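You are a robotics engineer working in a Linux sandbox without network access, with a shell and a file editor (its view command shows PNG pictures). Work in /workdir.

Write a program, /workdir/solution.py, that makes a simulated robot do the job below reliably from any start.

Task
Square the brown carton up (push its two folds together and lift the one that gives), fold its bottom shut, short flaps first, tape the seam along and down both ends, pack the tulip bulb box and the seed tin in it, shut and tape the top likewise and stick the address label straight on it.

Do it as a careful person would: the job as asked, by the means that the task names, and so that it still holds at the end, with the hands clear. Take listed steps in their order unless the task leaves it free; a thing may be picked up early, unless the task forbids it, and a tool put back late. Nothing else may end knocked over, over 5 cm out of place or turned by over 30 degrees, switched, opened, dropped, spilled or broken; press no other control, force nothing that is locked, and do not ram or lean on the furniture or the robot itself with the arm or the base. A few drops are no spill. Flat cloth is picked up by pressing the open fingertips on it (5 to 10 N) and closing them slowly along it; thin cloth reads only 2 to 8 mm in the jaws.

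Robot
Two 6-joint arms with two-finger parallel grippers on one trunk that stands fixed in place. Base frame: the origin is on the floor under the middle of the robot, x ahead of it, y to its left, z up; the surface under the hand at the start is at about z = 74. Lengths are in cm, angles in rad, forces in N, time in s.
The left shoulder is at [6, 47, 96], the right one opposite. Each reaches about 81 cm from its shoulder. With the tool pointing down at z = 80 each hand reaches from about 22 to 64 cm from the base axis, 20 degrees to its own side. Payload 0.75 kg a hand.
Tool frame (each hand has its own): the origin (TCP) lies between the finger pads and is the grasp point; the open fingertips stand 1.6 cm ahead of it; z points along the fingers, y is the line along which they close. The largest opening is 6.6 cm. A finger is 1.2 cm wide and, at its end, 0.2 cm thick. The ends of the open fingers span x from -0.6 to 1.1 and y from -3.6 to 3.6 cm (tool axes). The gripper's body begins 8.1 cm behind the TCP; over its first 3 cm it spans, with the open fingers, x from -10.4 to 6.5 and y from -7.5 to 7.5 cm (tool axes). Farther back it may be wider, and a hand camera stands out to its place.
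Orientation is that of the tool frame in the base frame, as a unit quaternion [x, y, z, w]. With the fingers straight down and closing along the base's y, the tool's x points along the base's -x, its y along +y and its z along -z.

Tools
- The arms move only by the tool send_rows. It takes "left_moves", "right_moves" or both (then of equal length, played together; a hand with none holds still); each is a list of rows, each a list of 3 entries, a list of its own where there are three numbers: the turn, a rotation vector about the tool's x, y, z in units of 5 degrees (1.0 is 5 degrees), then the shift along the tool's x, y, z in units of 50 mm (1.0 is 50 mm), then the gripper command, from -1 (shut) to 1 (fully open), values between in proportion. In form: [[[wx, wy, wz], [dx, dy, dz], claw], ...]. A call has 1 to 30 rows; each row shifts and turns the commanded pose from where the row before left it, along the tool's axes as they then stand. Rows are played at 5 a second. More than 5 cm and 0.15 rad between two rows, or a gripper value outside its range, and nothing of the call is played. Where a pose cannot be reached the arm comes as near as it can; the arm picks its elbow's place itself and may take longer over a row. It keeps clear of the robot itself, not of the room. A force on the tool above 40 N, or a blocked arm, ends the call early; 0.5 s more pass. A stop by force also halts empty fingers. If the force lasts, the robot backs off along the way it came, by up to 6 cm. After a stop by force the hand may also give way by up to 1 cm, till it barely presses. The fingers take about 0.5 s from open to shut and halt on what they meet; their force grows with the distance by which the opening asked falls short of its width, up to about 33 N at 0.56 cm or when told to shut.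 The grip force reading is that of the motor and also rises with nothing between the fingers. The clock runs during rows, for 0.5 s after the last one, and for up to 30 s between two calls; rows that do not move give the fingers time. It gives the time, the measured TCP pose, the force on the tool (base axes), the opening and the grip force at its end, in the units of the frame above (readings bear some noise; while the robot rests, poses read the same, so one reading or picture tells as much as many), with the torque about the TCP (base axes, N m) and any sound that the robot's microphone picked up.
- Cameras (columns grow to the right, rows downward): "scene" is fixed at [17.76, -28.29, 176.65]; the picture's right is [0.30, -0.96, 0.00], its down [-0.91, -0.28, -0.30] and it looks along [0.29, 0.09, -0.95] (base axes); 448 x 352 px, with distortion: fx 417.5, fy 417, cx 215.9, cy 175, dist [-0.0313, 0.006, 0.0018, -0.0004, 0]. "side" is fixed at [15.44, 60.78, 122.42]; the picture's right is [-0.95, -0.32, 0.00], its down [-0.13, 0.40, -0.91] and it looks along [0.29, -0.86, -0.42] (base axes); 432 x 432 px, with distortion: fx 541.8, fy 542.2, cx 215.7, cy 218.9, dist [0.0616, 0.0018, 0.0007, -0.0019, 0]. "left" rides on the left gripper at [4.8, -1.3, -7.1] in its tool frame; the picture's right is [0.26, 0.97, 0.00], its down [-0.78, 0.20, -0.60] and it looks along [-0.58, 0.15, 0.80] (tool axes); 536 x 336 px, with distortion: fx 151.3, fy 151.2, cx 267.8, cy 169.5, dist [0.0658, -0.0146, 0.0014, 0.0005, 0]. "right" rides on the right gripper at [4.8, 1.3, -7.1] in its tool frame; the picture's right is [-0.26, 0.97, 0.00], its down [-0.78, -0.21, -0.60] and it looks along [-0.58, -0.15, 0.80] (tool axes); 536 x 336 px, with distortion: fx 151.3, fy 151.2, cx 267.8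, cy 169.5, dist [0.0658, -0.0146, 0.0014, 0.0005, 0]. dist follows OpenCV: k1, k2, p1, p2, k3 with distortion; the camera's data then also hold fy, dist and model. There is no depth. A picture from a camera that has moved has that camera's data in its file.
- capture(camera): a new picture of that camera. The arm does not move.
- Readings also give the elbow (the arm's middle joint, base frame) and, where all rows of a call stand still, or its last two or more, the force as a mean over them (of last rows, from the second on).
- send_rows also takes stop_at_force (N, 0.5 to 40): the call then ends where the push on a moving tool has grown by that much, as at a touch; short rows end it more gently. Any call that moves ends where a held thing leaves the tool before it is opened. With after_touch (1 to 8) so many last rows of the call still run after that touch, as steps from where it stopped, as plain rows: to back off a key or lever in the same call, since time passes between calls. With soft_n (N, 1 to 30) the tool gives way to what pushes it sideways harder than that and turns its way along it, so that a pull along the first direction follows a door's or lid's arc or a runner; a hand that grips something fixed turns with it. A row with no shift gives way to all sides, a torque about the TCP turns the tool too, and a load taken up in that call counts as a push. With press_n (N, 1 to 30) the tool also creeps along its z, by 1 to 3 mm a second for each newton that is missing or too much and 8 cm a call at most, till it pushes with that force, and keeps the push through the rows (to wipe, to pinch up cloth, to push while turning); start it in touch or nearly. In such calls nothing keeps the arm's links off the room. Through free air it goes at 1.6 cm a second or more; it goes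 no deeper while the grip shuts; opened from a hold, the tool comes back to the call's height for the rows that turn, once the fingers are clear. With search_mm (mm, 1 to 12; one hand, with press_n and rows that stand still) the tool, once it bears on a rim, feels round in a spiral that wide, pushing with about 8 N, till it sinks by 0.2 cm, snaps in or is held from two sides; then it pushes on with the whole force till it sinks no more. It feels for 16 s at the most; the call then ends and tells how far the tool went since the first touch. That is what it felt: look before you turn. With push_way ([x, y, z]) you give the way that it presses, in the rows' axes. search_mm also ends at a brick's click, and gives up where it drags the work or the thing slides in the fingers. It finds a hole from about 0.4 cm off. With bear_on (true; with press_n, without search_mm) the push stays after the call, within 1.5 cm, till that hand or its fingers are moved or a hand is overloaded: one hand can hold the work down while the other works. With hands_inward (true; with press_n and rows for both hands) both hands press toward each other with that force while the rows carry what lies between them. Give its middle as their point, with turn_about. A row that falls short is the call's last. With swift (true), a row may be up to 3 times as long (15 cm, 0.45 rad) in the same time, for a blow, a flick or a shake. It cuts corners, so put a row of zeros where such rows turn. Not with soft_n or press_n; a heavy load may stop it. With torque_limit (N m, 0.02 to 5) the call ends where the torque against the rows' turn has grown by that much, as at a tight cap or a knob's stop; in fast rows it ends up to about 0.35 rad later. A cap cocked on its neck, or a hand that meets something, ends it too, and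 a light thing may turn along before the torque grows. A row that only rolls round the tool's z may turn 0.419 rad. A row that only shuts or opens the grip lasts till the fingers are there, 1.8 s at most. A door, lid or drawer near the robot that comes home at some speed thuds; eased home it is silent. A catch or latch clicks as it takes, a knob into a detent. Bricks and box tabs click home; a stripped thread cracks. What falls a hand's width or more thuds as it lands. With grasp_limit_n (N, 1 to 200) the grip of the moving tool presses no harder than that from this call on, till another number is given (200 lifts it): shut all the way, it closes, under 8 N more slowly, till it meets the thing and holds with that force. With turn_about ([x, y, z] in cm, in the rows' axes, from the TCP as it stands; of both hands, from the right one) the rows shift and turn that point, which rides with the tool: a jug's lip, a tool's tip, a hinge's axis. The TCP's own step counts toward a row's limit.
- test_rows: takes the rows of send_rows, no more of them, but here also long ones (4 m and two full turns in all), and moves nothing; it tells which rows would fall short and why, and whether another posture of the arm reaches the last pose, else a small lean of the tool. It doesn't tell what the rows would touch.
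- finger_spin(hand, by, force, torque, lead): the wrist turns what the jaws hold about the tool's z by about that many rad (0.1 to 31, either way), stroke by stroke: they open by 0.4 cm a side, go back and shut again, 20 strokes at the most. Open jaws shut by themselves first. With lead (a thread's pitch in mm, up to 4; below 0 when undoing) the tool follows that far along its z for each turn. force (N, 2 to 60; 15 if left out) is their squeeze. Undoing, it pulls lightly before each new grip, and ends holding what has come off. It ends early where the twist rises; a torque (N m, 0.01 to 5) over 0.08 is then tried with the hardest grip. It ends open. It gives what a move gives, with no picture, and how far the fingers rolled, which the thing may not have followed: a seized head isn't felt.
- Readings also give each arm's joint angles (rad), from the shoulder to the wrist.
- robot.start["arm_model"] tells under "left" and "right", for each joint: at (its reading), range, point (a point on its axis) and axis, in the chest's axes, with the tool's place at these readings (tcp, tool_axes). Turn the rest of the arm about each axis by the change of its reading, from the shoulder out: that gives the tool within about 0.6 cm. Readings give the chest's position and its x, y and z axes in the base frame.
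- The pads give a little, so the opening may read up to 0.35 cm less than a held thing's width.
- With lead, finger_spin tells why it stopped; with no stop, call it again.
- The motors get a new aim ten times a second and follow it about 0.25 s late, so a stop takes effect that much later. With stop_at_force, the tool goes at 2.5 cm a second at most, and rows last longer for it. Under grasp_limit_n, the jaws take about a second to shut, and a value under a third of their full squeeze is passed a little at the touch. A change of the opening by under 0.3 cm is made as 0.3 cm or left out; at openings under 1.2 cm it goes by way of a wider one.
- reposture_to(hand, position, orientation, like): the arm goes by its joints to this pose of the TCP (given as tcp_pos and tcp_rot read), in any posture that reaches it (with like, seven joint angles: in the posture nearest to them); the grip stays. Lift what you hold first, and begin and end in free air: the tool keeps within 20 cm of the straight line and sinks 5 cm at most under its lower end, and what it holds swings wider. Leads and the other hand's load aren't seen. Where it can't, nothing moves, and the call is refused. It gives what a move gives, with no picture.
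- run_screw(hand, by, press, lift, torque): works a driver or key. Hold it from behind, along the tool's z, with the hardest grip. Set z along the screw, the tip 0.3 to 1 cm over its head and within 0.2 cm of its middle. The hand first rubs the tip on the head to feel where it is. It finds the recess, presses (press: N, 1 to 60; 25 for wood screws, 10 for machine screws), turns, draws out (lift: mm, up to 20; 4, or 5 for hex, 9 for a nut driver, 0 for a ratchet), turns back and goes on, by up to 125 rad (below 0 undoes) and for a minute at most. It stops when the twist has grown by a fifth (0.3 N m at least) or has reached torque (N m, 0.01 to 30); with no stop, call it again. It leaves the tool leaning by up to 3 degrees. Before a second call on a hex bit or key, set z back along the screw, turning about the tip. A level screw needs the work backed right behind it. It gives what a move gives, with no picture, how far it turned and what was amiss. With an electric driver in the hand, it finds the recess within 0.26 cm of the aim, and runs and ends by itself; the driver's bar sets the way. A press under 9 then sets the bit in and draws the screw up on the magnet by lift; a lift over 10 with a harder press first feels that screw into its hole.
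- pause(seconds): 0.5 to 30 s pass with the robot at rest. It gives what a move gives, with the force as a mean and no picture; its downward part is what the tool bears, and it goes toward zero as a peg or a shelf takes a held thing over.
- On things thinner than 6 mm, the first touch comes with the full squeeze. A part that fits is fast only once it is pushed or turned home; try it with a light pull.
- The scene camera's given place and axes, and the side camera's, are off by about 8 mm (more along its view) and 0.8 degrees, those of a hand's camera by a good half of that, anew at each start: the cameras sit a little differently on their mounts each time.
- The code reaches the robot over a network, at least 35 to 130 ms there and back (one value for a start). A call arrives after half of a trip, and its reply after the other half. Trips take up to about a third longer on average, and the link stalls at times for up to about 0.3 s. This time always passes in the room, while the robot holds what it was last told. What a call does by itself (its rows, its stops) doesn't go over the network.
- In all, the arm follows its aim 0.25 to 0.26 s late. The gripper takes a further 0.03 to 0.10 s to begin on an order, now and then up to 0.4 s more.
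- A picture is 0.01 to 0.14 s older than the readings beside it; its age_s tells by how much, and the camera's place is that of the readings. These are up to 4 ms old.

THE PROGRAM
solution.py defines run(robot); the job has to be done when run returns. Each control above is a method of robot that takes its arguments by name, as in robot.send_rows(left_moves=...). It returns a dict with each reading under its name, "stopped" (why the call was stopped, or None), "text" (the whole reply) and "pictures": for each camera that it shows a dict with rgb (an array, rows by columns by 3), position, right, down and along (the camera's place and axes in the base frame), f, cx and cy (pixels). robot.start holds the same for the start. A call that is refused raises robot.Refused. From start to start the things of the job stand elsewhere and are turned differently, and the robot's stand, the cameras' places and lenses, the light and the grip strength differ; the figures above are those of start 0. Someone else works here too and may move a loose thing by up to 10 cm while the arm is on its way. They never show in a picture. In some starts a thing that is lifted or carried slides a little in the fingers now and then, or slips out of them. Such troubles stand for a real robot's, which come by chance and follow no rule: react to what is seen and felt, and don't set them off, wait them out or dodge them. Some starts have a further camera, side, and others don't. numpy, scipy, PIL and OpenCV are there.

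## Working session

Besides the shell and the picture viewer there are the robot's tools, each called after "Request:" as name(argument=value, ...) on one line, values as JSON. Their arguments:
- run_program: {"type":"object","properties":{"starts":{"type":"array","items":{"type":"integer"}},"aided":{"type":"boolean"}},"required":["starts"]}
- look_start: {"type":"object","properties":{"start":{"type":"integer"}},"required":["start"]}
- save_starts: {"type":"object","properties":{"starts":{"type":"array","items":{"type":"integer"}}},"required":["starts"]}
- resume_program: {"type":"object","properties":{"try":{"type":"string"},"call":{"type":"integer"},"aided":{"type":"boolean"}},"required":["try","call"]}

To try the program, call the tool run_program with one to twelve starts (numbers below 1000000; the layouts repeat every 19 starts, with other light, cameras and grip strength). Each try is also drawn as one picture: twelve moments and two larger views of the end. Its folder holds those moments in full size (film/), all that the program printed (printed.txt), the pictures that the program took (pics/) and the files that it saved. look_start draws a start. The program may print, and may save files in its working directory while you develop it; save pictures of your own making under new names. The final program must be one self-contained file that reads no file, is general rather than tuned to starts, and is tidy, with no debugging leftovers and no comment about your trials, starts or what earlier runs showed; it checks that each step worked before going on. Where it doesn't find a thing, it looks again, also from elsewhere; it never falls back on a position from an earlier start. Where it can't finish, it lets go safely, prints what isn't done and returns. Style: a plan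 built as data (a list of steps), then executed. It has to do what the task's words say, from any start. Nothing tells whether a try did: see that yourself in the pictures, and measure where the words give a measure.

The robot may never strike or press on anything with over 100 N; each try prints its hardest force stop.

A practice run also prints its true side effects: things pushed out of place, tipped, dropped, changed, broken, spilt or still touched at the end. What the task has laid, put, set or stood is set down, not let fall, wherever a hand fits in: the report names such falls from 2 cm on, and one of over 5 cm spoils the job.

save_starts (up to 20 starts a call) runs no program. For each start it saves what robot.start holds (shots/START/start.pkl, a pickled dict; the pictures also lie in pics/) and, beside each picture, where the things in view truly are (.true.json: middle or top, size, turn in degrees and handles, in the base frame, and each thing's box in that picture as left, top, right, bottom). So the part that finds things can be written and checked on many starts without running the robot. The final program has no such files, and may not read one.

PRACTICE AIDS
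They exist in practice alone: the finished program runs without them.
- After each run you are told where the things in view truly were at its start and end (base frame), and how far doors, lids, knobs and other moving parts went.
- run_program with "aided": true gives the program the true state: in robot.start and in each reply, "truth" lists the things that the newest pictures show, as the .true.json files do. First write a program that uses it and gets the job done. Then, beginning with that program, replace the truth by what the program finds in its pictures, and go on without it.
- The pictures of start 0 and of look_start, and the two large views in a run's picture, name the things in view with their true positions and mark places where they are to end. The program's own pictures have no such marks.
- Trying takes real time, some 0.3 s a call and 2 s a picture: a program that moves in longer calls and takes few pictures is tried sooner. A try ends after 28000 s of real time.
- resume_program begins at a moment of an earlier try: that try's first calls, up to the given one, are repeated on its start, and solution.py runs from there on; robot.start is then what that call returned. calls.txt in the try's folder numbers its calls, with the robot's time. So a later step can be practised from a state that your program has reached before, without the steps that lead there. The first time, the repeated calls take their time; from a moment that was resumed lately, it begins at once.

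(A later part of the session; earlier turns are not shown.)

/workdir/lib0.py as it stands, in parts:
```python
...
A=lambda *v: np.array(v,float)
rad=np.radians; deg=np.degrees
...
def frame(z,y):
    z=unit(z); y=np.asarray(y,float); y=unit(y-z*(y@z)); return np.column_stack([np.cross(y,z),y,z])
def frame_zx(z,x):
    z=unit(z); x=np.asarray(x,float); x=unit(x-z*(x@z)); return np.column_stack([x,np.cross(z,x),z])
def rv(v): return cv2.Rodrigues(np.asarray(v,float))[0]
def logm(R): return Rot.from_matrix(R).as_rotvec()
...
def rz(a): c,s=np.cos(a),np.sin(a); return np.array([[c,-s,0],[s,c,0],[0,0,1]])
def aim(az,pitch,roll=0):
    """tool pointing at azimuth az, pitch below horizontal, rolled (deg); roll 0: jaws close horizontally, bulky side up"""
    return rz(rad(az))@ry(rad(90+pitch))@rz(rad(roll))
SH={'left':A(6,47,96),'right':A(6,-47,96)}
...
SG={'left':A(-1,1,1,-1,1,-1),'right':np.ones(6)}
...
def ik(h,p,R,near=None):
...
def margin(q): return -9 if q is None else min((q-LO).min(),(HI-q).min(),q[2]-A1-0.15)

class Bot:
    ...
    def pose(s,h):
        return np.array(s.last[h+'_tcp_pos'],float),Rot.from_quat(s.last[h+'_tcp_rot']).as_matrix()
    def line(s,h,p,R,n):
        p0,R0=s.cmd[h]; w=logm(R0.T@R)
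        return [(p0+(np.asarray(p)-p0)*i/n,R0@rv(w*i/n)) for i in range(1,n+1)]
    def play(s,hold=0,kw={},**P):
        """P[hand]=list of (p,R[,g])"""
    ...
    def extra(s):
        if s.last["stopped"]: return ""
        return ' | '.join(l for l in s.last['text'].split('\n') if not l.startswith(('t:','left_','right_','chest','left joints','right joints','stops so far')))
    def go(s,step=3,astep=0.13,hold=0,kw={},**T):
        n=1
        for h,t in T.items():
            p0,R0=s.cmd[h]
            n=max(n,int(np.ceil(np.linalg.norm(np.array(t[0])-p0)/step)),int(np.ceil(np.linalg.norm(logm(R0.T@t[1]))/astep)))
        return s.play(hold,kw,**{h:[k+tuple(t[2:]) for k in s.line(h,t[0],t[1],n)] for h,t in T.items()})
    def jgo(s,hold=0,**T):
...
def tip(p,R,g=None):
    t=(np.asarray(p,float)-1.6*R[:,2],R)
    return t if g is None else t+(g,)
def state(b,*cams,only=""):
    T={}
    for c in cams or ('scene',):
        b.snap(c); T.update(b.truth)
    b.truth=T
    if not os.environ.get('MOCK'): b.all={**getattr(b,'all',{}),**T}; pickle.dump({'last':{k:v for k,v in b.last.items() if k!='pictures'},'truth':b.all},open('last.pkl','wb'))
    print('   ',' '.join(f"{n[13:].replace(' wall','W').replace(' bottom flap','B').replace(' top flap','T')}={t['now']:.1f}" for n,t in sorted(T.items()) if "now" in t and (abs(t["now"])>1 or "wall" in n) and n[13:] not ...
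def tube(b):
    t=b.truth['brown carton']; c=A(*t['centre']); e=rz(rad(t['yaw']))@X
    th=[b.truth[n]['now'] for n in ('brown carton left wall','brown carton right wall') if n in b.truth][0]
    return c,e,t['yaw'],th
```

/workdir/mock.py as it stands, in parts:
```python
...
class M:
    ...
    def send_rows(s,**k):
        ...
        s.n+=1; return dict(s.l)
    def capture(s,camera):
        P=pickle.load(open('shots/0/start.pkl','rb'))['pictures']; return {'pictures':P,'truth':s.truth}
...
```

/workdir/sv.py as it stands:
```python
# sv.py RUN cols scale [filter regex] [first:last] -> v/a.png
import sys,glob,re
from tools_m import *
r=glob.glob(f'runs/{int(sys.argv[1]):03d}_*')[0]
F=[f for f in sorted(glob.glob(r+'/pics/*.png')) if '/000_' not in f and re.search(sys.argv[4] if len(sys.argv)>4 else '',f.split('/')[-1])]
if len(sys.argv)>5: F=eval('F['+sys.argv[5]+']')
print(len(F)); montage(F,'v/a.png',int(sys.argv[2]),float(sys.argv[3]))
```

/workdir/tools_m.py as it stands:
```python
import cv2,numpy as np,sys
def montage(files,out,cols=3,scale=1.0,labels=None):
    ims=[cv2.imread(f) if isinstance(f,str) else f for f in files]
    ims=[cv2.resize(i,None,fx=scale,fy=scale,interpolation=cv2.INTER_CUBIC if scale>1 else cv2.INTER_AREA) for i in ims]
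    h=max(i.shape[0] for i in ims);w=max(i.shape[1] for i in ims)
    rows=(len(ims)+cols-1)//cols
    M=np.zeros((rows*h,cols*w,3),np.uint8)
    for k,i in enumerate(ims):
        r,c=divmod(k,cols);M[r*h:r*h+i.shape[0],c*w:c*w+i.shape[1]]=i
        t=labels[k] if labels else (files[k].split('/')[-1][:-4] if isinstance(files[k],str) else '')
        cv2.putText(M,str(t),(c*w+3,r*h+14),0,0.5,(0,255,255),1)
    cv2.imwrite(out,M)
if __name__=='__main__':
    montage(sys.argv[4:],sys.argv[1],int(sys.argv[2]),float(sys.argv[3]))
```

Request:
resume_program(try="012_start4", call=142, aided=true)

```text
start 4: the program crashed; ended at 229 s after 27 calls; force stops 1, the hardest at 40 N; side effects: order carton right is still touched; picture: runs/015_start4/film.png
truly, at the start (base frame, cm): brown carton middle [36.9, -9.4, 74.2], turned -96.0 degrees; tulip bulb box middle [34.3, 11.4, 77.5], turned -30.0 degrees; brown carton inside top [32.4, -8.9, 81.8], turned -96.0 degrees; seed tin middle [30.4, 23.0, 77.7], turned 141.0 degrees; address label middle [55.1, 17.2, 81.5], turned -88.0 degrees; brown carton left wall middle [37.2, -6.4, 74.8], turned to 2.0 degrees (shut 90.0, open 0.0); brown carton left bottom flap middle [28.8, -5.5, 74.8], turned to 0.0 degrees (shut 90.0, open 0.0); brown carton front bottom flap middle [28.0, -8.4, 74.2], turned to 0.0 degrees (shut 90.0, open 0.0); brown carton back wall middle [35.3, -24.3, 75.1], turned to 178.0 degrees (shut 90.0, open 0.0); brown carton left top flap middle [45.6, -7.3, 74.8], turned to 0.0 degrees (shut 90.0, open 0.0); brown carton back bottom flap middle [26.4, -23.3, 75.1], turned to 0.0 degrees (shut 90.0, open 0.0); brown carton front top flap middle [45.7, -10.3, 74.2], turned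 to 0.0 degrees (shut 90.0, open 0.0); brown carton right wall middle [35.0, -27.3, 74.4], turned to 2.0 degrees (shut 90.0, open 0.0); brown carton back top flap middle [44.1, -25.2, 75.1], turned to 0.0 degrees (shut 90.0, open 0.0); brown carton right bottom flap middle [26.5, -26.4, 74.4], turned to -0.0 degrees (shut 90.0, open 0.0); label feeder middle [57.7, 17.3, 77.7], turned -88.0 degrees
truly, at the end (base frame, cm): brown carton middle [41.7, -22.1, 74.2], turned -90.0 degrees; tulip bulb box middle [42.6, 30.1, 77.5], turned -27.0 degrees; brown carton inside top [37.3, -22.1, 81.9], turned -90.0 degrees; seed tin middle [30.4, 23.0, 77.7], turned 141.0 degrees; address label middle [55.1, 17.2, 81.5], turned -88.0 degrees; brown carton back wall middle [41.7, -11.5, 85.1], turned to 45.0 degrees (shut 90.0, open 0.0); brown carton right wall middle [41.7, -27.4, 79.8], turned to 135.0 degrees (shut 90.0, open 0.0); brown carton back top flap middle [50.5, -11.5, 85.2], turned to 0.1 degrees (shut 90.0, open 0.0); brown carton back bottom flap middle [32.8, -11.5, 85.1], turned to 0.1 degrees (shut 90.0, open 0.0); brown carton right top flap middle [50.2, -27.4, 79.8], turned to -0.0 degrees (shut 90.0, open 0.0); brown carton right bottom flap middle [33.2, -27.5, 79.8], turned to -0.0 degrees (shut 90.0, open 0.0); brown carton left wall middle [41.6, -6.2, 79.5], turned to 135.0 degrees (shut 90.0, open 0.0); brown carton front top flap middle [50.6, -22.1, 74.3], turned to 1.1 degrees (shut 90.0, open 0.0); brown carton front bottom flap middle [32.8, -22.2, 74.2], turned to 0.6 degrees (shut 90.0, open 0.0); brown carton left top flap middle [50.1, -6.2, 79.6], turned to 0.3 degrees (shut 90.0, open 0.0); brown carton left bottom flap middle [33.2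, -6.2, 79.5], turned to -0.0 degrees (shut 90.0, open 0.0)
truly, parts that move: brown carton left wall turns from 90 (shut) to 0 (open) degrees: 2 at the start, 2 to 135 on the way, 135 at the end; brown carton left bottom flap turns from 90 (shut) to 0 (open) degrees: 0 at the start, 0 to 0 on the way, -0 at the end; brown carton front bottom flap turns from 90 (shut) to 0 (open) degrees: 0 at the start, 0 to 0.6 on the way, 0.6 at the end; brown carton back wall turns from 90 (shut) to 0 (open) degrees: 178 at the start, 45 to 178 on the way, 45 at the end; brown carton left top flap turns from 90 (shut) to 0 (open) degrees: 0 at the start, 0 to 0.3 on the way, 0.3 at the end; brown carton back bottom flap turns from 90 (shut) to 0 (open) degrees: 0 at the start, 0 to 0.1 on the way, 0.1 at the end; brown carton front top flap turns from 90 (shut) to 0 (open) degrees: 0 at the start, 0 to 1.1 on the way, 1.1 at the end; brown carton right wall turns from 90 (shut) to 0 (open) degrees: 2 at the start, 2 to 135 on the way, 135 at the end
1 leftW=74.6 [([42.9, -9.8, 74.2], -92.0, 0)] [38.4, -9.7, 81.9]
r t 205.6 cmd [ 40.9 -21.1  88.7] err [ 1.67 -0.84  3.57] [ 2.4 -3.3 -3.2] F [-6.9, -10.2, 31.5] w 6.4  
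    frontT=1.1 leftW=78.6 [([42.9, -9.8, 74.2], -92.0, 0)] [38.4, -9.7, 81.9]
l t 206.8 cmd [41.8  6.3 78.4] err [-0.01 -0.13 -0.34] [ 0.4 -0.   0.6] F [4.5, -3.6, -3.7] w 0.0  
l t 208.8 cmd [42.1 14.3 97.4] err [-0.23  0.03 -0.44] [0.2 0.8 0.5] F [0.7, -0.7, -3.4] w 0.0  
r t 213.6 cmd [41.3 -9.7 84.4] err [ 1.37 -0.41  3.32] [ 2.  -2.2 -2.2] F [-7.8, -11.6, 28.0] w 6.58  
    frontT=1.1 leftW=135.0 [([42.4, -13.3, 74.2], -92.0, 0)] [38.0, -13.1, 81.8]
r t 218.1 cmd [ 40.9 -19.9  89. ] err [0.01 0.69 0.46] [ 0.4 -1.   0.5] F [3.8, 4.1, 4.1] w 6.52  
    frontT=1.1 leftW=128.1 [([40.7, -19.6, 74.2], -88.0, 0)] [36.3, -19.7, 81.8]
r t 219.8 cmd [ 40.9 -20.3  91.3] err [-0.24 -0.19 -0.61] [-0.6  0.3  0. ] F [1.1, 0.1, -3.7] w 6.6  
    frontT=1.1 leftW=119.9 [([40.1, -19.2, 74.3], -89.0, 1)] [35.8, -19.3, 82.0]
r t 222.0 cmd [ 40.7 -24.3  92.3] err [-0.05  0.1  -0.2 ] [-0.1  0.1 -0.1] F [5.0, 2.0, -2.0] w 6.6  
    frontT=1.1 leftW=108.8 [([40.2, -20.4, 74.4], -89.0, 1)] [35.8, -20.4, 82.2]
r t 223.2 cmd [ 40.4 -29.3  90.5] err [0.17 1.14 1.27] [ 1.4 -0.8 -1. ] F [3.5, 4.4, 12.8] w 6.44  
r t 224.0 cmd [ 40.4 -29.3  88.9] err [0.18 1.79 2.54] [ 2.5 -1.2 -1.2] F [-1.3, 6.6, 22.4] w 6.32  
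r t 228.5 cmd [ 40.1 -15.5  80.8] err [ 1.72 -3.58  6.91] [10.9 -3.  -2.8] F [4.1, 2.0, 5.5] w 6.56 stopped in row 20 (right hand): the force on the tool passed its limit 
    frontT=1.1 leftW=135.0 [([41.7, -22.1, 74.2], -90.0, 0)] [37.3, -22.1, 81.9]
Traceback (most recent call last):
  File "solution.py", line 135, in run
    b.play(right=[cage(t,0.3) for t in np.arange(t1,89,-3)],hold=2); state(b,'side')
    ~~~~~~^^^^^^^^^^^^^^^^^^^^^^^^^^^^^^^^^^^^^^^^^^^^^^^^^^^^^^^^^
  File "solution.py", line 70, in play
    s.last=s.r.send_rows(**{k:v[i:i+30] for k,v in M.items()},**kw)
           ~~~~~~~~~~~~~^^^^^^^^^^^^^^^^^^^^^^^^^^^^^^^^^^^^^^^^^^^
Refused: row 1 steps farther than a row can; nothing moved
```

```bash
cd /workdir
cat t1.py | head -30; cat vt.py; cat > lay.py <<'EOF'
import json,glob,numpy as np,cv2
from lib0 import *
def truth(i):
    T={}
    for f in glob.glob(f'shots/{i}/pics/000_*.true.json'):
        d=json.load(open(f)); d=d['things'] if isinstance(d,dict) else d
        T.update({t['name']:t for t in d})
    return T
if __name__=='__main__':
  S=2.2; ims=[]
  for i in range(19):
    T=truth(i); im=np.full((int(70*S),int(125*S),3),255,np.uint8)
    P=lambda p:(int((45-p[1])*S),int((80-p[0])*S))
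    def rect(c,yaw,x0,x1,y0,y1,col):
        R=rz(rad(yaw)); cv2.polylines(im,[np.int32([P(A(*c)+R@A(x,y,0)) for x,y in ((x0,y0),(x1,y0),(x1,y1),(x0,y1))])],True,col,1)
    for x in (20,40,60): cv2.line(im,P((x,45)),P((x,-80)),(225,225,225))
    for y in (20,0,-20,-40,-60): cv2.line(im,P((10,y)),P((80,y)),(225,225,225) if y else (180,180,180))
    s=f'{i}:'
    for n,t in T.items():
        if n=='brown carton': rect(t['centre'],t['yaw'],-10.7,25.8,-12.5,12.5,(0,90,160))
        if n=='tulip bulb box': rect(t['centre'],t['yaw'],-6.5,6.5,-2.6,2.6,(200,0,200))
        if n=='seed tin': cv2.circle(im,P(t['centre']),int(2.75*S),(0,160,0))
        if n=='label feeder': rect(t['centre'],t['yaw'],-6,6,-5.9,5.9,(200,0,0))
        if n=='red tape gun': rect(t['centre'],t['yaw'],-15.3,15.3,-6.2,6.2,(0,0,255))
    cv2.putText(im,str(i),(3,14),0,.5,(0,0,0)); im[-1]=0; im[:,-1]=0; ims.append(im)
    if i<2: print(T.get('red tape gun'))
  ims.append(ims[0]*0+255)
  cv2.imwrite('v/a.png',np.vstack([np.hstack(ims[i:i+4]) for i in range(0,20,4)]))
EOF
python3 lay.py
```

```text
from vt import *; from lib0 import *; from tools_m import *
from scipy.optimize import minimize
from scipy import ndimage as ni
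import glob
def truth(i):
    T={}
    for f in glob.glob(f'shots/{i}/pics/*.true.json'):
        for t in json.load(open(f))['things']: T[t['name']]=t
    return T
out=[]
for i in range(0,12):
    T=truth(i); 
    for cam in ('right','left'):
        p=loadpic(f'shots/{i}/pics/000_{cam}.png'); im=p['rgb'][:,:,::-1].copy()
        yaw=T['brown carton inside']['yaw']; d=rz(rad(yaw))@X; n=np.cross(Z,d)
        c=A(*T['brown carton inside']['top']); c=c+4.45*n; c[2]=74
        P=[c+a*d+b*n+z*Z for a,b,z in [(-10.5,-12.5,.7),(25.5,-12.5,1.2),(25.5,12.5,1.2),(-10.5,12.5,.7)]]
        def poly(P):
            Q=np.concatenate([np.linspace(P[k],P[(k+1)%4],15) for k in range(4)]); Q=Q[(Q-p['position'])@p['along']>3]
            for u in project(p,Q): cv2.circle(im,tuple(int(v) for v in np.clip(u,-1e3,1e3)),1,(255,0,255),-1)
        poly(P)
        t=T['tulip bulb box']; d=rz(rad(t['yaw']))@X; n=np.cross(Z,d)
        poly([A(*t['centre'])+a*6.5*d+b*2.6*n+3.5*Z for a,b in [(-1,-1),(1,-1),(1,1),(-1,1)]])
        out.append(im[:190,60:480])
montage(out,'v/a.png',4,1,[i//2 for i in range(24)])
import cv2,numpy as np,json
def loadpic(f):
    d=json.load(open(f[:-4]+'.json')); d={k:(np.array(v,float) if isinstance(v,list) else v) for k,v in d.items()}
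    d['rgb']=cv2.imread(f)[:,:,::-1].copy(); return d
def project(p,P):
    P=np.asarray(P,float)-p['position']
    z=P@p['along']; z=np.where(z<1e-3,1e-3,z); x=P@p['right']/z; y=P@p['down']/z
    k1,k2,p1,p2,k3=p.get('dist',np.zeros(5)); r=x*x+y*y; rc=np.minimum(r,5); g=1+k1*rc+k2*rc*rc+k3*rc**3
    return np.stack([p['f']*(x*g+2*p1*x*y+p2*(r+2*x*x))+p['cx'],p.get('fy',p['f'])*(y*g+p1*(r+2*y*y)+2*p2*x*y)+p['cy']],-1)
def ray(p,uv):
    uv=np.asarray(uv,float)
    K=np.array([[p['f'],0,p['cx']],[0,p.get('fy',p['f']),p['cy']],[0,0,1]])
    n=cv2.undistortPoints(uv.reshape(-1,1,2),K,np.array(p['dist'],float)).reshape(uv.shape)
    return n[...,:1]*p['right']+n[...,1:]*p['down']+p['along']
def hit(p,uv,z):
    d=ray(p,uv); return p['position']+d*((z-p['position'][2])/d[...,2:])
def plane(p,o,u,v,w,h,s):
    a,b=np.meshgrid(np.arange(int(w*s))/s,np.arange(int(h*s))/s)
    m=project(p,np.array(o)+a[...,None]*np.array(u)+b[...,None]*np.array(v)).astype(np.float32)
    return cv2.remap(p['rgb'],m[...,0],m[...,1],cv2.INTER_CUBIC)[:,:,::-1].copy()
def top(p,z=74,x0=0,x1=95,y0=-85,y1=55,s=4,grid=10):
    im=plane(p,[x1,y1,z],[0,-1,0],[-1,0,0],y1-y0,x1-x0,s)
    if grid:
        for x in range(int(np.ceil(x0/grid))*grid,int(x1),grid):
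            cv2.putText(im,str(x),(0,int((x1-x)*s)),0,.35,(0,255,255))
            for y in range(int(np.ceil(y0/grid))*grid,int(y1),grid):
                cv2.circle(im,(int((y1-y)*s),int((x1-x)*s)),1,(255,0,255),-1)
        for y in range(int(np.ceil(y0/grid))*grid,int(y1),grid): cv2.putText(im,str(y),(int((y1-y)*s)-8,im.shape[0]-3),0,.35,(0,255,255))
    return im
{'name': 'red tape gun', 'centre': [49.5, -60.9, 76.9], 'size': [30.7, 12.5, 5.8], 'yaw': -7.0, 'tilt': 0, 'foot_top_z': [74.0, 79.8], 'handles': [[40.0, -61.4, 76.9]]}
{'name': 'red tape gun', 'centre': [48.9, -60.1, 76.9], 'size': [30.7, 12.5, 5.8], 'yaw': 10.0, 'tilt': 0, 'foot_top_z': [74.0, 79.8], 'handles': [[40.0, -63.4, 76.9]]}
```

View /workdir/v/a.png

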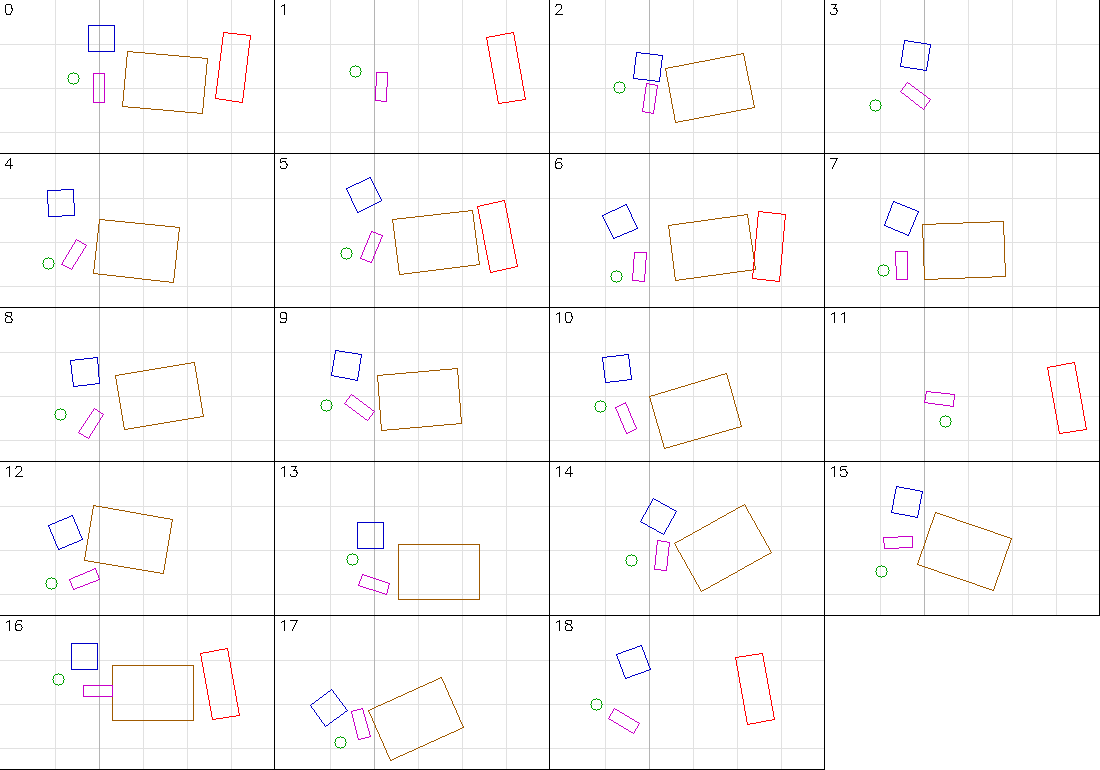

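```bash
cd /workdir; tail -32 runs/015_start4/calls.txt | cut -c1-110 | tail -14; python3 sv.py 15 4 0.6 side
```

```text
155 213.6 s send_rows
156 213.7 s capture
157 213.7 s capture
158 218.1 s send_rows
159 218.2 s capture
160 219.8 s send_rows
161 219.8 s capture
162 222.0 s send_rows
163 222.1 s capture
164 223.2 s send_rows
165 224.0 s send_rows
166 228.5 s send_rows
167 228.6 s capture
168 228.6 s capture
9
```

View /workdir/v/a.png

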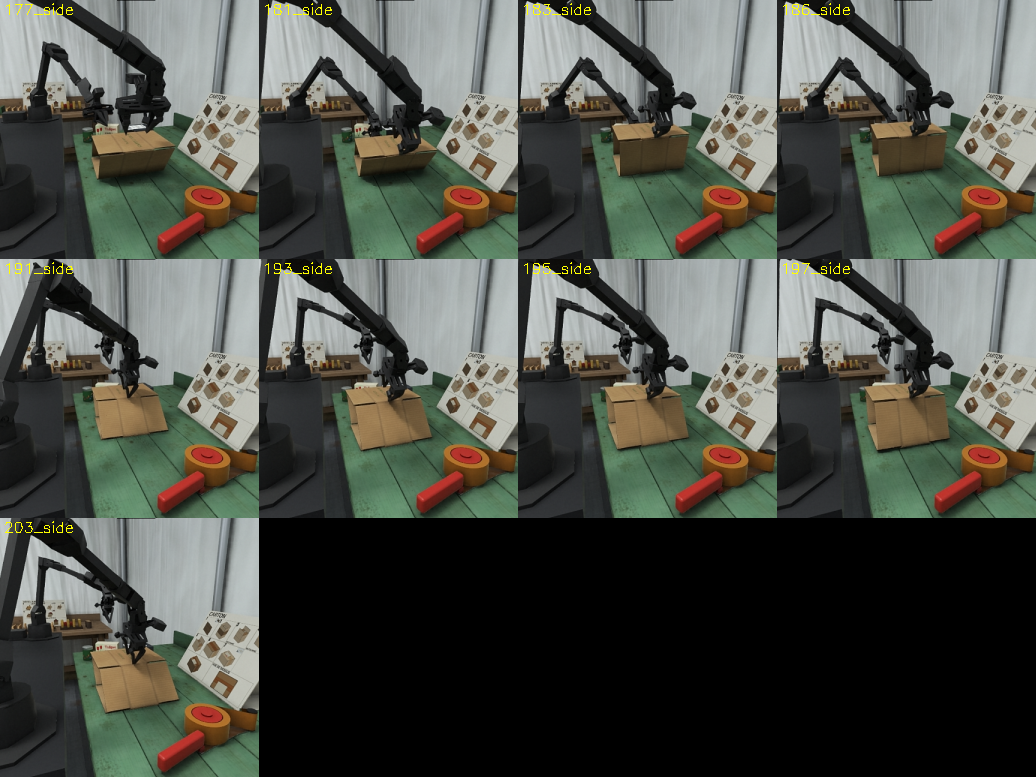

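```bash
cd /workdir; cat > body.py <<'EOF'
def two(c,Rc,half,pitch=0,g=1,yawl=0,yawr=0):
    """c: point between the contacts; Rc: columns (e: left->right, a, u) ; fingertip pairs along Rc[:,2]"""
    e,a,u=Rc.T
    RL=frame(e,u); RR=frame(-e,u)
    if RL[:,0]@a>0: RL=RL@rz(np.pi)
    if RR[:,0]@a>0: RR=RR@rz(np.pi)
    return tip(c-half*e,RL,g),tip(c+half*e,RR,g)
def run(robot):
    b=Bot(robot); b.quiet=True
    p,R=b.cmd['right']; b.go(right=(p+7*Z,R),hold=3)
    state(b,'scene','side')
    c,e,yaw,th=tube(b); a=np.cross(Z,e)
    m=c+10*np.cos(rad(th))*e+10*Z-1.5*a
    Rc=np.column_stack([e,a,Z])
    l,r=two(m+14*Z,Rc,17); b.jgo(left=l,right=r)
    b.quiet=False
    l,r=two(m+1*Z,Rc,17); b.go(left=l,right=r)
    l,r=two(m,Rc,15); b.go(left=l,right=r); state(b,'side')
    l,r=two(m,Rc,11); b.go(left=l,right=r,step=1,hold=2); state(b,'side')
    l,r=two(m,Rc,9.3); b.go(left=l,right=r,step=1,hold=2); state(b,'side')
    l,r=two(m+10*Z,Rc,9.3); b.go(left=l,right=r,step=1.5,hold=2); state(b,'side')
    P=[two(m+10*Z,rv(-e*rad(t))@Rc,9.3) for t in np.arange(6,91,6)]
    b.play(left=[k[0] for k in P],right=[k[1] for k in P],hold=2); state(b,'side','scene')
    Rc=rv(-e*rad(90))@Rc; m2=A(38,-15,74+12.5+1.5)
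    l,r=two(m2+2*Z,Rc,9.3); b.go(left=l,right=r,step=1.5,hold=2); state(b,'side')
    l,r=two(m2,Rc,9.3); b.go(left=l,right=r,step=1,hold=2); state(b,'side')
    l,r=two(m2,Rc,15); b.go(left=l,right=r,step=1,hold=2); state(b,'side','scene')
    print(b.truth['brown carton'])
EOF
cat lib0.py body.py > solution.py; python3 - <<'EOF'
import pickle,sys,json,os
sys.path.insert(0,'/workdir')
from lib0 import *
d=pickle.load(open('/workdir/runs/015_start4/last.pkl','rb'))
d['truth']['brown carton']['centre']=[40.2,-20.4,74.2]; d['truth']['brown carton left wall']['now']=100
pickle.dump(d,open('/workdir/runs/015_start4/last.pkl','wb'))
EOF
python3 mock.py 15
```

```text
mock ok, calls 11 min margin 0.222
```

Request:
resume_program(try="015_start4", call=163, aided=true)

```text
start 4: the program ran to its end; ended at 245 s after 23 calls; force stops 3, the hardest at 48 N; side effects: order carton back is still touched; order carton back top is still touched; picture: runs/016_start4/film.png
truly, at the start (base frame, cm): brown carton middle [36.9, -9.4, 74.2], turned -96.0 degrees; tulip bulb box middle [34.3, 11.4, 77.5], turned -30.0 degrees; brown carton inside top [32.4, -8.9, 81.8], turned -96.0 degrees; seed tin middle [30.4, 23.0, 77.7], turned 141.0 degrees; address label middle [55.1, 17.2, 81.5], turned -88.0 degrees; brown carton left wall middle [37.2, -6.4, 74.8], turned to 2.0 degrees (shut 90.0, open 0.0); brown carton left bottom flap middle [28.8, -5.5, 74.8], turned to 0.0 degrees (shut 90.0, open 0.0); brown carton front bottom flap middle [28.0, -8.4, 74.2], turned to 0.0 degrees (shut 90.0, open 0.0); brown carton back wall middle [35.3, -24.3, 75.1], turned to 178.0 degrees (shut 90.0, open 0.0); brown carton left top flap middle [45.6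, -7.3, 74.8], turned to 0.0 degrees (shut 90.0, open 0.0); brown carton back bottom flap middle [26.4, -23.3, 75.1], turned to 0.0 degrees (shut 90.0, open 0.0); brown carton front top flap middle [45.7, -10.3, 74.2], turned to 0.0 degrees (shut 90.0, open 0.0); brown carton right wall middle [35.0, -27.3, 74.4], turned to 2.0 degrees (shut 90.0, open 0.0); brown carton back top flap middle [44.1, -25.2, 75.1], turned to 0.0 degrees (shut 90.0, open 0.0); brown carton right bottom flap middle [26.5, -26.4, 74.4], turned to -0.0 degrees (shut 90.0, open 0.0); label feeder middle [57.7, 17.3, 77.7], turned -88.0 degrees
truly, at the end (base frame, cm): brown carton middle [38.5, -26.2, 74.2], turned -83.0 degrees; tulip bulb box middle [42.6, 30.1, 77.5], turned -27.0 degrees; seed tin middle [30.4, 23.0, 77.7], turned 141.0 degrees; address label middle [55.1, 17.2, 81.5], turned -88.0 degrees; brown carton back wall middle [38.6, -26.8, 89.5], turned to 92.4 degrees (shut 90.0, open 0.0); brown carton back top flap middle [47.4, -25.7, 89.4], turned to 1.6 degrees (shut 90.0, open 0.0); brown carton back bottom flap middle [29.7, -27.8, 89.5], turned to 1.4 degrees (shut 90.0, open 0.0); brown carton right wall middle [39.8, -37.1, 81.9], turned to 87.6 degrees (shut 90.0, open 0.0); brown carton right top flap middle [48.2, -36.0, 81.8], turned to -0.0 degrees (shut 90.0, open 0.0); brown carton left wall middle [37.2, -15.8, 81.9], turned to 87.6 degrees (shut 90.0, open 0.0); brown carton right bottom flap middle [31.4, -38.1, 81.9], turned to -0.0 degrees (shut 90.0, open 0.0); brown carton left bottom flap middle [28.8, -16.9, 81.9], turned to -0.0 degrees (shut 90.0, open 0.0); brown carton left top flap middle [45.7, -14.8, 81.9], turned to 0.3 degrees (shut 90.0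, open 0.0); brown carton front top flap middle [47.3, -25.1, 74.2], turned to 1.1 degrees (shut 90.0, open 0.0); brown carton front bottom flap middle [29.6, -27.2, 74.2], turned to 0.9 degrees (shut 90.0, open 0.0); red tape gun middle [49.2, -51.2, 76.9], turned 19.0 degrees
truly, parts that move: brown carton left wall turns from 90 (shut) to 0 (open) degrees: 2 at the start, 2 to 135 on the way, 87.6 at the end; brown carton left bottom flap turns from 90 (shut) to 0 (open) degrees: 0 at the start, 0 to 0 on the way, -0 at the end; brown carton front bottom flap turns from 90 (shut) to 0 (open) degrees: 0 at the start, 0 to 1.7 on the way, 0.9 at the end; brown carton back wall turns from 90 (shut) to 0 (open) degrees: 178 at the start, 45 to 178 on the way, 92.4 at the end; brown carton left top flap turns from 90 (shut) to 0 (open) degrees: 0 at the start, 0 to 0.3 on the way, 0.3 at the end; brown carton back bottom flap turns from 90 (shut) to 0 (open) degrees: 0 at the start, 0 to 1.4 on the way, 1.4 at the end; brown carton front top flap turns from 90 (shut) to 0 (open) degrees: 0 at the start, 0 to 1.1 on the way, 1.1 at the end; brown carton right wall turns from 90 (shut) to 0 (open) degrees: 2 at the start, 2 to 135 on the way, 87.6 at the end
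 0.  -0.8  0.4] F [-7.1, 16.3, 4.7] w 6.56  
r t 231.2 cmd [ 38.5 -34.5  87.9] err [ 0.67 -1.48  0.24] [ 0.6  1.4 -2.1] F [4.1, -12.7, -2.3] w 6.56  
    frontB=1.3 frontT=1.1 leftW=48.8 [([39.3, -13.8, 74.2], -89.0, 1)] None
l t 232.7 cmd [ 37.7 -11.   87.9] err [3.44 2.3  1.18] [ 0.1 -0.4  2.8] F [-9.9, 28.7, 8.8] w 6.5  
r t 232.7 cmd [ 38.5 -32.8  87.9] err [ 1.66 -3.54  0.27] [ 0.3  1.1 -5.8] F [5.4, -24.5, -3.5] w 6.58  
    frontB=1.3 frontT=1.1 leftW=49.1 [([41.5, -14.3, 74.2], -92.0, 0)] None
l t 235.1 cmd [ 37.7 -11.   97.9] err [ 0.04 -0.13 -0.78] [ 1.1 -0.1 -0.5] F [0.4, 0.3, -3.9] w 6.58  
r t 235.1 cmd [ 38.5 -32.8  97.9] err [ 0.03 -0.01 -0.07] [ 0.3 -0.2  0.1] F [4.0, -0.6, -3.5] w 6.6  
    frontT=1.1 leftW=87.1 [([38.3, -27.6, 74.2], -82.0, 0)] [33.9, -28.2, 81.8]
l t 239.2 cmd [ 37.7 -11.   97.9] err [ 0.12 -0.1  -0.43] [ 0.8 -0.7 -0.3] F [2.7, -2.5, -2.5] w 6.58  
r t 239.2 cmd [ 38.5 -32.8  97.9] err [-0.05 -0.06  0.16] [ 0.4 -0.3  0.2] F [3.0, -0.6, -3.4] w 6.6  
    frontT=1.1 leftW=87.0 [([38.3, -27.6, 74.2], -82.0, 0)] [33.9, -28.2, 81.8]
l t 241.6 cmd [37.6 -4.1 90. ] err [ 0.22 -0.57  1.7 ] [-0.4 -1.7 -0.6] F [-2.1, 1.8, -0.1] w 6.58 stopped in row 9 (right hand): the force on the tool passed its limit  
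r t 241.6 cmd [ 38.4 -25.9  90. ] err [ 0.54 -1.11  1.86] [ 0.8  1.1 -0.8] F [2.6, 0.7, 0.4] w 6.6 stopped in row 9 (right hand): the force on the tool passed its limit  
    backB=1.4 frontT=1.1 leftW=97.9 [([38.4, -26.2, 74.2], -83.0, 0)] [34.0, -26.7, 81.9]
l t 243.1 cmd [37.6 -4.1 88. ] err [ 0.24 -0.36  1.55] [-0.3 -0.9  0.1] F [0.7, -1.3, -4.3] w 6.58 stopped in row 5 (right hand): the force on the tool passed its limit  
r t 243.1 cmd [ 38.4 -25.9  88. ] err [ 0.93 -1.05  3.78] [ 1.7  2.4 -1.5] F [1.8, -0.2, 2.4] w 6.6 stopped in row 5 (right hand): the force on the tool passed its limit  
    backB=1.4 backT=1.6 frontT=1.1 leftW=99.1 [([38.4, -26.1, 74.2], -83.0, 0)] None
l t 245.0 cmd [37.4  1.6 88. ] err [ 0.08 -2.46  0.86] [ 0.  -0.8 -0.1] F [-3.1, 2.6, 2.1] w 6.58 stopped in row 7 (right hand): the force on the tool passed its limit  
r t 245.0 cmd [ 38.6 -31.6  88. ] err [1.15 1.59 4.07] [ 3.1  2.5 -1.6] F [0.1, -0.6, 2.6] w 6.6 stopped in row 7 (right hand): the force on the tool passed its limit  
    backB=1.4 backT=1.6 frontT=1.1 leftW=87.6 [([38.5, -26.2, 74.2], -83.0, 0)] None
{'name': 'brown carton', 'centre': [38.5, -26.2, 74.2], 'size': [21.0, 10.1, 0.4], 'yaw': -83.0, 'tilt': 0, 'foot_top_z': [74.0, 74.4]}
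```

```bash
cd /workdir; python3 sv.py 16 4 0.6 side
```

```text
10
```

View /workdir/v/a.png

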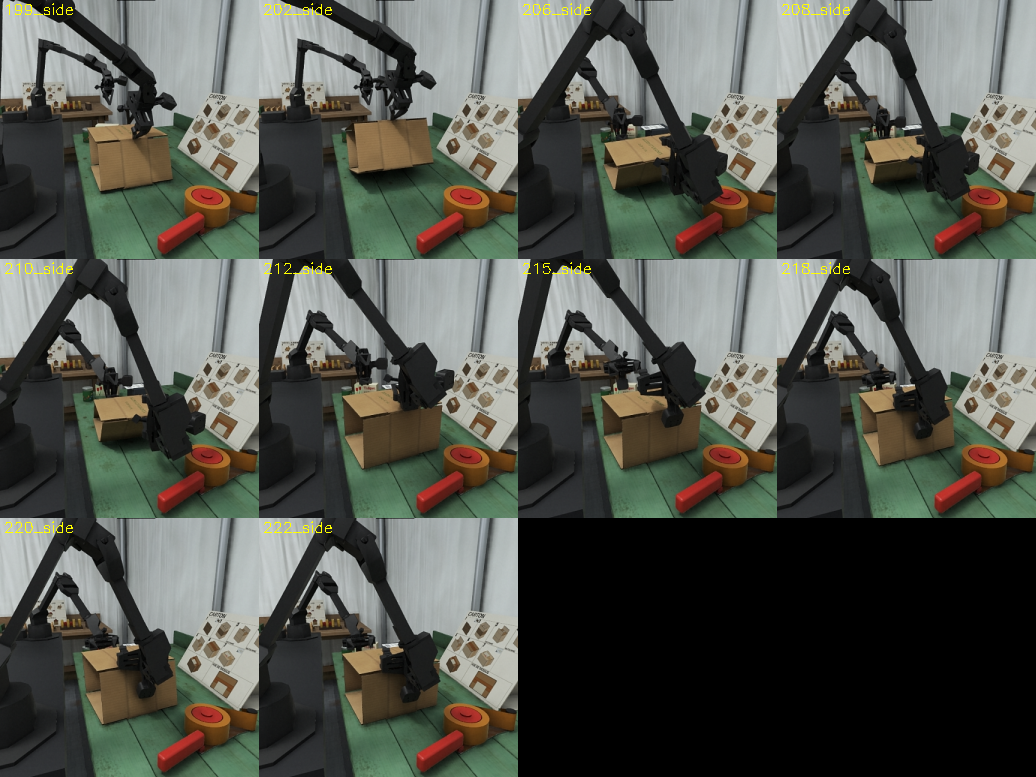

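```bash
cd /workdir
grep -n "235\.[0-9] s" runs/016_start4/calls.txt; cat >> lib0.py <<'EOF'
def two(c,Rc,half,g=1):
    """c: point between the contacts; Rc: columns (e: left->right, a, u) ; fingertip pairs along u, tool x along a"""
    e,a,u=Rc.T
    return tip(c-half*e,frame_zx(e,a),g),tip(c+half*e,frame_zx(-e,a),g)
EOF
cat > body.py <<'EOF'
def run(robot):
    b=Bot(robot); b.quiet=True
    b.go(**{h:(b.cmd[h][0]+5*Z,b.cmd[h][1]) for h in SH})
    state(b,'scene','side')
    c,e,yaw,th=tube(b); a=np.cross(Z,e)
    m=c+10*np.cos(rad(th))*e+10*Z-1.5*a
    Rc=np.column_stack([e,a,Z])
    l,r=two(m+18*Z,Rc,13); b.jgo(left=l,right=r)
    b.quiet=False
    l,r=two(m+0*Z,Rc,13); b.go(left=l,right=r); state(b,'side')
    l,r=two(m,Rc,11); b.go(left=l,right=r,step=1,hold=2); state(b,'side')
    l,r=two(m,Rc,9.5); b.go(left=l,right=r,step=1,hold=2); state(b,'side')
    l,r=two(m+10*Z,Rc,9.5); b.go(left=l,right=r,step=1.5,hold=2); state(b,'side')
    m2=A(37,-14,74+12.5+1.5); Rz=lambda s:rz(rad((-70-yaw)*s))
    P=[two((m+10*Z)*(1-s)+(m2+5*Z)*s,Rz(s)@rv(-e*rad(90*s))@Rc,9.5) for s in np.linspace(0,1,16)[1:]]
    b.play(left=[k[0] for k in P],right=[k[1] for k in P],hold=2); state(b,'side','scene')
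    Rc=Rz(1)@rv(-e*rad(90))@Rc
    l,r=two(m2,Rc,9.5); b.go(left=l,right=r,step=1,hold=2); state(b,'side')
    l,r=two(m2,Rc,15); b.go(left=l,right=r,step=1,hold=2); state(b,'side','scene')
    print(b.truth['brown carton'])
EOF
cat lib0.py body.py > solution.py; python3 mock.py 16
```

```text
175:175 235.1 s send_rows
176:176 235.2 s capture
.1, -0.6, 2.6] w 6.6  
    backB=1.4 backT=1.6 frontT=1.1 leftW=87.6 [([38.5, -26.2, 74.2], -83.0, 0)] [34.0, -26.7, 81.9]
l t 245.0 cmd [ 35.7 -15.8  94.2] err [0. 0. 0.] [0. 0. 0.] F [-3.1, 2.6, 2.1] w 6.6  
r t 245.0 cmd [ 38.4 -37.8  94.2] err [0. 0. 0.] [-0.  0.  0.] F [0.1, -0.6, 2.6] w 6.6  
    backB=1.4 backT=1.6 frontT=1.1 leftW=87.6 [([38.5, -26.2, 74.2], -83.0, 0)] [34.0, -26.7, 81.9]

  File "/workdir/solution.py", line 135, in run
    b.play(left=[k[0] for k in P],right=[k[1] for k in P],hold=2); state(b,'side','scene')
    ~~~~~~^^^^^^^^^^^^^^^^^^^^^^^^^^^^^^^^^^^^^^^^^^^^^^^^^^^^^^^
  File "/workdir/solution.py", line 65, in play
    if margin(q2)<0: raise RuntimeError(f'{h} unreachable {p} {q2}')
                     ^^^^^^^^^^^^^^^^^^^^^^^^^^^^^^^^^^^^^^^^^^^^^^^
RuntimeError: left unreachable [33.53 -5.17 93.16] [-1.    0.6   1.92 -2.83  0.97 -3.11]
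```

```bash
cd /workdir; cat >> lib0.py <<'EOF'
def branches(h,p,R):
    q=ik(h,p,R)
    if q is None: return []
    wrap=lambda x:(x+np.pi)%(2*np.pi)-np.pi
    return [q,A(q[0],q[1],q[2],wrap(q[3]+np.pi),-q[4],wrap(q[5]+np.pi))]
def follow(h,q,path):
    m=margin(q)
    for t0,t1 in zip(path,path[1:]):
        w=logm(t0[1].T@t1[1]); n=int(max(np.linalg.norm(t1[0]-t0[0])/3,np.linalg.norm(w)/.1))+1
        for i in range(1,n+1):
            q2=ik(h,t0[0]+(t1[0]-t0[0])*i/n,t0[1]@rv(w*i/n),q)
            if q2 is None: return -9
            m=min(m,margin(q2),0.7-np.abs(q2-q).max()); q=q2
    return m
def fly(b,**T):
    """T[h]=list of poses: go in joint space to the first, in a posture from which the rest can be followed"""
    Q={}
    for h,path in T.items():
        S=[(follow(h,q,path),q) for q in branches(h,*path[0][:2])]
        if not S or max(m for m,q in S)<0: raise RuntimeError(f'{h} no posture {path[0][0]} {S}')
        Q[h]=max(S,key=lambda k:min(k[0],0.15)-0.01*np.abs(k[1]-b.qc[h]).sum())[1]
    J={}
    for h,q in Q.items():
        if q[4]*b.qc[h][4]>0 and np.abs(q-ik(h,*T[h][0][:2],b.qc[h])).max()<1e-6: J[h]=T[h][0]
        else:
            p,R=T[h][0][:2]
            b.last=b.r.reposture_to(hand=h,position=[float(v) for v in p],orientation=[float(v) for v in Rot.from_matrix(R).as_quat()],like=[float(v) for v in np.insert(q*SG[h],2,0)])
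            b.cmd[h]=(p,R); b.qc[h]=q; print('reposture',h,q,b.q(h),b.pose(h)[0]-p,b.last['t'],b.extra())
            if len(T[h][0])>2: J[h]=T[h][0]
    if J: b.jgo(**J)
EOF
python3 - <<'EOF'
s=open('/workdir/mock.py').read()
s=s.replace("    def capture(","""    def reposture_to(s,hand,position,orientation,like):
        h=hand; s.p[h]=(np.array(position),Rot.from_quat(orientation).as_matrix()); s.q[h]=np.delete(like,2)*SG[h]
        return s.send_rows()
    def capture(""")
open('/workdir/mock.py','w').write(s)
s=open('/workdir/body.py').read()
s=s.replace("    l,r=two(m+18*Z,Rc,13); b.jgo(left=l,right=r)\n","""    m2=A(37,-14,74+12.5+1.5); Rz=lambda s:rz(rad((-70-yaw)*s))
    P=[two((m+10*Z)*(1-s)+(m2+5*Z)*s,Rz(s)@rv(-e*rad(90*s))@Rc,9.5) for s in np.linspace(0,1,16)[1:]]
    W=[two(m+18*Z,Rc,13),two(m,Rc,13),two(m,Rc,9.5),two(m+10*Z,Rc,9.5)]+P
    fly(b,left=[k[0] for k in W],right=[k[1] for k in W])
""")
open('/workdir/body.py','w').write(s)
EOF
cat lib0.py body.py > solution.py; python3 mock.py 16
```

```text
    backB=1.4 backT=1.6 frontT=1.1 leftW=87.6 [([38.5, -26.2, 74.2], -83.0, 0)] [34.0, -26.7, 81.9]

  File "/workdir/solution.py", line 160, in run
    fly(b,left=[k[0] for k in W],right=[k[1] for k in W])
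    ~~~^^^^^^^^^^^^^^^^^^^^^^^^^^^^^^^^^^^^^^^^^^^^^^^^^^
  File "/workdir/solution.py", line 139, in fly
    if not S or max(m for m,q in S)<0: raise RuntimeError(f'{h} no posture {path[0][0]} {S}')
                                       ^^^^^^^^^^^^^^^^^^^^^^^^^^^^^^^^^^^^^^^^^^^^^^^^^^^^^^
RuntimeError: right no posture [ 38.84 -41.29 102.2 ] [(np.float64(-0.753361458129695), array([-0.38,  0.34,  1.96,  1.22,  1.94,  2.34])), (np.float64(-0.10518229454543593), array([-0.38,  0.34,  1.96, -1.92, -1.94, -0.8 ]))]
```

```bash
cd /workdir; python3 - <<'EOF'
s=open('/workdir/lib0.py').read()
s=s.replace("def two(c,Rc,half,g=1):","def two(c,Rc,half,g=1,sl=-1,sr=-1,lean=0):").replace("    return tip(c-half*e,frame_zx(e,a),g),tip(c+half*e,frame_zx(-e,a),g)","    k=np.tan(rad(lean))*a\n    return tip(c-half*e,frame_zx(e+k,sl*a),g),tip(c+half*e,frame_zx(-e+k,sr*a),g)")
open('/workdir/lib0.py','w').write(s)
s=open('/workdir/body.py').read()
s=s.replace("rv(-e*rad(90*s))@Rc,9.5)","rv(-e*rad(90*s))@Rc,9.5,lean=25*s)").replace("two(m2,Rc,9.5)","two(m2,Rc,9.5,lean=25)").replace("two(m2,Rc,15)","two(m2,Rc,15,lean=25)")
open('/workdir/body.py','w').write(s)
EOF
cat lib0.py body.py > solution.py; python3 mock.py 16
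```

```text
mock ok, calls 9 min margin 0.056
```

Request:
resume_program(try="016_start4", call=176, aided=true)

```text
start 4: the program crashed; ended at 237 s after 3 calls; force stops 0; side effects: none; picture: runs/017_start4/film.png
truly, at the start (base frame, cm): brown carton middle [36.9, -9.4, 74.2], turned -96.0 degrees; tulip bulb box middle [34.3, 11.4, 77.5], turned -30.0 degrees; brown carton inside top [32.4, -8.9, 81.8], turned -96.0 degrees; seed tin middle [30.4, 23.0, 77.7], turned 141.0 degrees; address label middle [55.1, 17.2, 81.5], turned -88.0 degrees; brown carton left wall middle [37.2, -6.4, 74.8], turned to 2.0 degrees (shut 90.0, open 0.0); brown carton left bottom flap middle [28.8, -5.5, 74.8], turned to 0.0 degrees (shut 90.0, open 0.0); brown carton front bottom flap middle [28.0, -8.4, 74.2], turned to 0.0 degrees (shut 90.0, open 0.0); brown carton back wall middle [35.3, -24.3, 75.1], turned to 178.0 degrees (shut 90.0, open 0.0); brown carton left top flap middle [45.6, -7.3, 74.8], turned to 0.0 degrees (shut 90.0, open 0.0); brown carton back bottom flap middle [26.4, -23.3, 75.1], turned to 0.0 degrees (shut 90.0, open 0.0); brown carton front top flap middle [45.7, -10.3, 74.2], turned to 0.0 degrees (shut 90.0, open 0.0); brown carton right wall middle [35.0, -27.3, 74.4], turned to 2.0 degrees (shut 90.0, open 0.0); brown carton back top flap middle [44.1, -25.2, 75.1], turned to 0.0 degrees (shut 90.0, open 0.0); brown carton right bottom flap middle [26.5, -26.4, 74.4], turned to -0.0 degrees (shut 90.0, open 0.0); label feeder middle [57.7, 17.3, 77.7], turned -88.0 degrees
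truly, at the end (base frame, cm): tulip bulb box middle [42.6, 30.1, 77.5], turned -27.0 degrees; seed tin middle [30.4, 23.0, 77.7], turned 141.0 degrees; address label middle [55.1, 17.2, 81.5], turned -88.0 degrees; brown carton back wall middle [38.4, -28.4, 89.5], turned to 93.0 degrees (shut 90.0, open 0.0); brown carton back bottom flap middle [29.6, -29.6, 89.5], turned to 0.2 degrees (shut 90.0, open 0.0); brown carton back top flap middle [47.2, -27.2, 89.5], turned to 0.2 degrees (shut 90.0, open 0.0); brown carton left wall middle [37.0, -17.4, 81.9], turned to 87.0 degrees (shut 90.0, open 0.0); brown carton left bottom flap middle [28.5, -18.6, 81.9], turned to -0.0 degrees (shut 90.0, open 0.0); brown carton left top flap middle [45.4, -16.3, 81.9], turned to 0.3 degrees (shut 90.0, open 0.0); brown carton right wall middle [39.8, -38.6, 81.9], turned to 87.0 degrees (shut 90.0, open 0.0); brown carton right bottom flap middle [31.4, -39.7, 81.8], turned to -0.0 degrees (shut 90.0, open 0.0); brown carton right top flap middle [48.2, -37.5, 81.8], turned to -0.0 degrees (shut 90.0, open 0.0); brown carton front bottom flap middle [29.5, -28.8, 74.2], turned to 0.9 degrees (shut 90.0, open 0.0); red tape gun middle [49.2, -51.2, 76.9], turned 19.0 degrees; label feeder middle [57.7, 17.3, 77.7], turned -88.0 degrees
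truly, parts that move: brown carton left wall turns from 90 (shut) to 0 (open) degrees: 2 at the start, 2 to 108.8 on the way, 87 at the end; brown carton left bottom flap turns from 90 (shut) to 0 (open) degrees: 0 at the start, 0 to 0 on the way, -0 at the end; brown carton front bottom flap turns from 90 (shut) to 0 (open) degrees: 0 at the start, 0 to 1.7 on the way, 0.9 at the end; brown carton back wall turns from 90 (shut) to 0 (open) degrees: 178 at the start, 71.2 to 178 on the way, 93 at the end; brown carton left top flap turns from 90 (shut) to 0 (open) degrees: 0 at the start, 0 to 0.3 on the way, 0.3 at the end; brown carton back bottom flap turns from 90 (shut) to 0 (open) degrees: 0 at the start, 0 to 0.2 on the way, 0.2 at the end; brown carton front top flap turns from 90 (shut) to 0 (open) degrees: 0 at the start, 0 to 1.1 on the way, 1.1 at the end; brown carton right wall turns from 90 (shut) to 0 (open) degrees: 2 at the start, 2 to 108.8 on the way, 87 at the end
    leftW=87.0 [] [33.9, -28.2, 81.8]
Traceback (most recent call last):
  File "solution.py", line 155, in run
    c,e,yaw,th=tube(b); a=np.cross(Z,e)
               ~~~~^^^
  File "solution.py", line 113, in tube
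    t=b.truth['brown carton']; c=A(*t['centre']); e=rz(rad(t['yaw']))@X
      ~~~~~~~^^^^^^^^^^^^^^^^
KeyError: 'brown carton'
```

```bash
cd /workdir; python3 sv.py 17 4 0.55 side
```

```text
2
```

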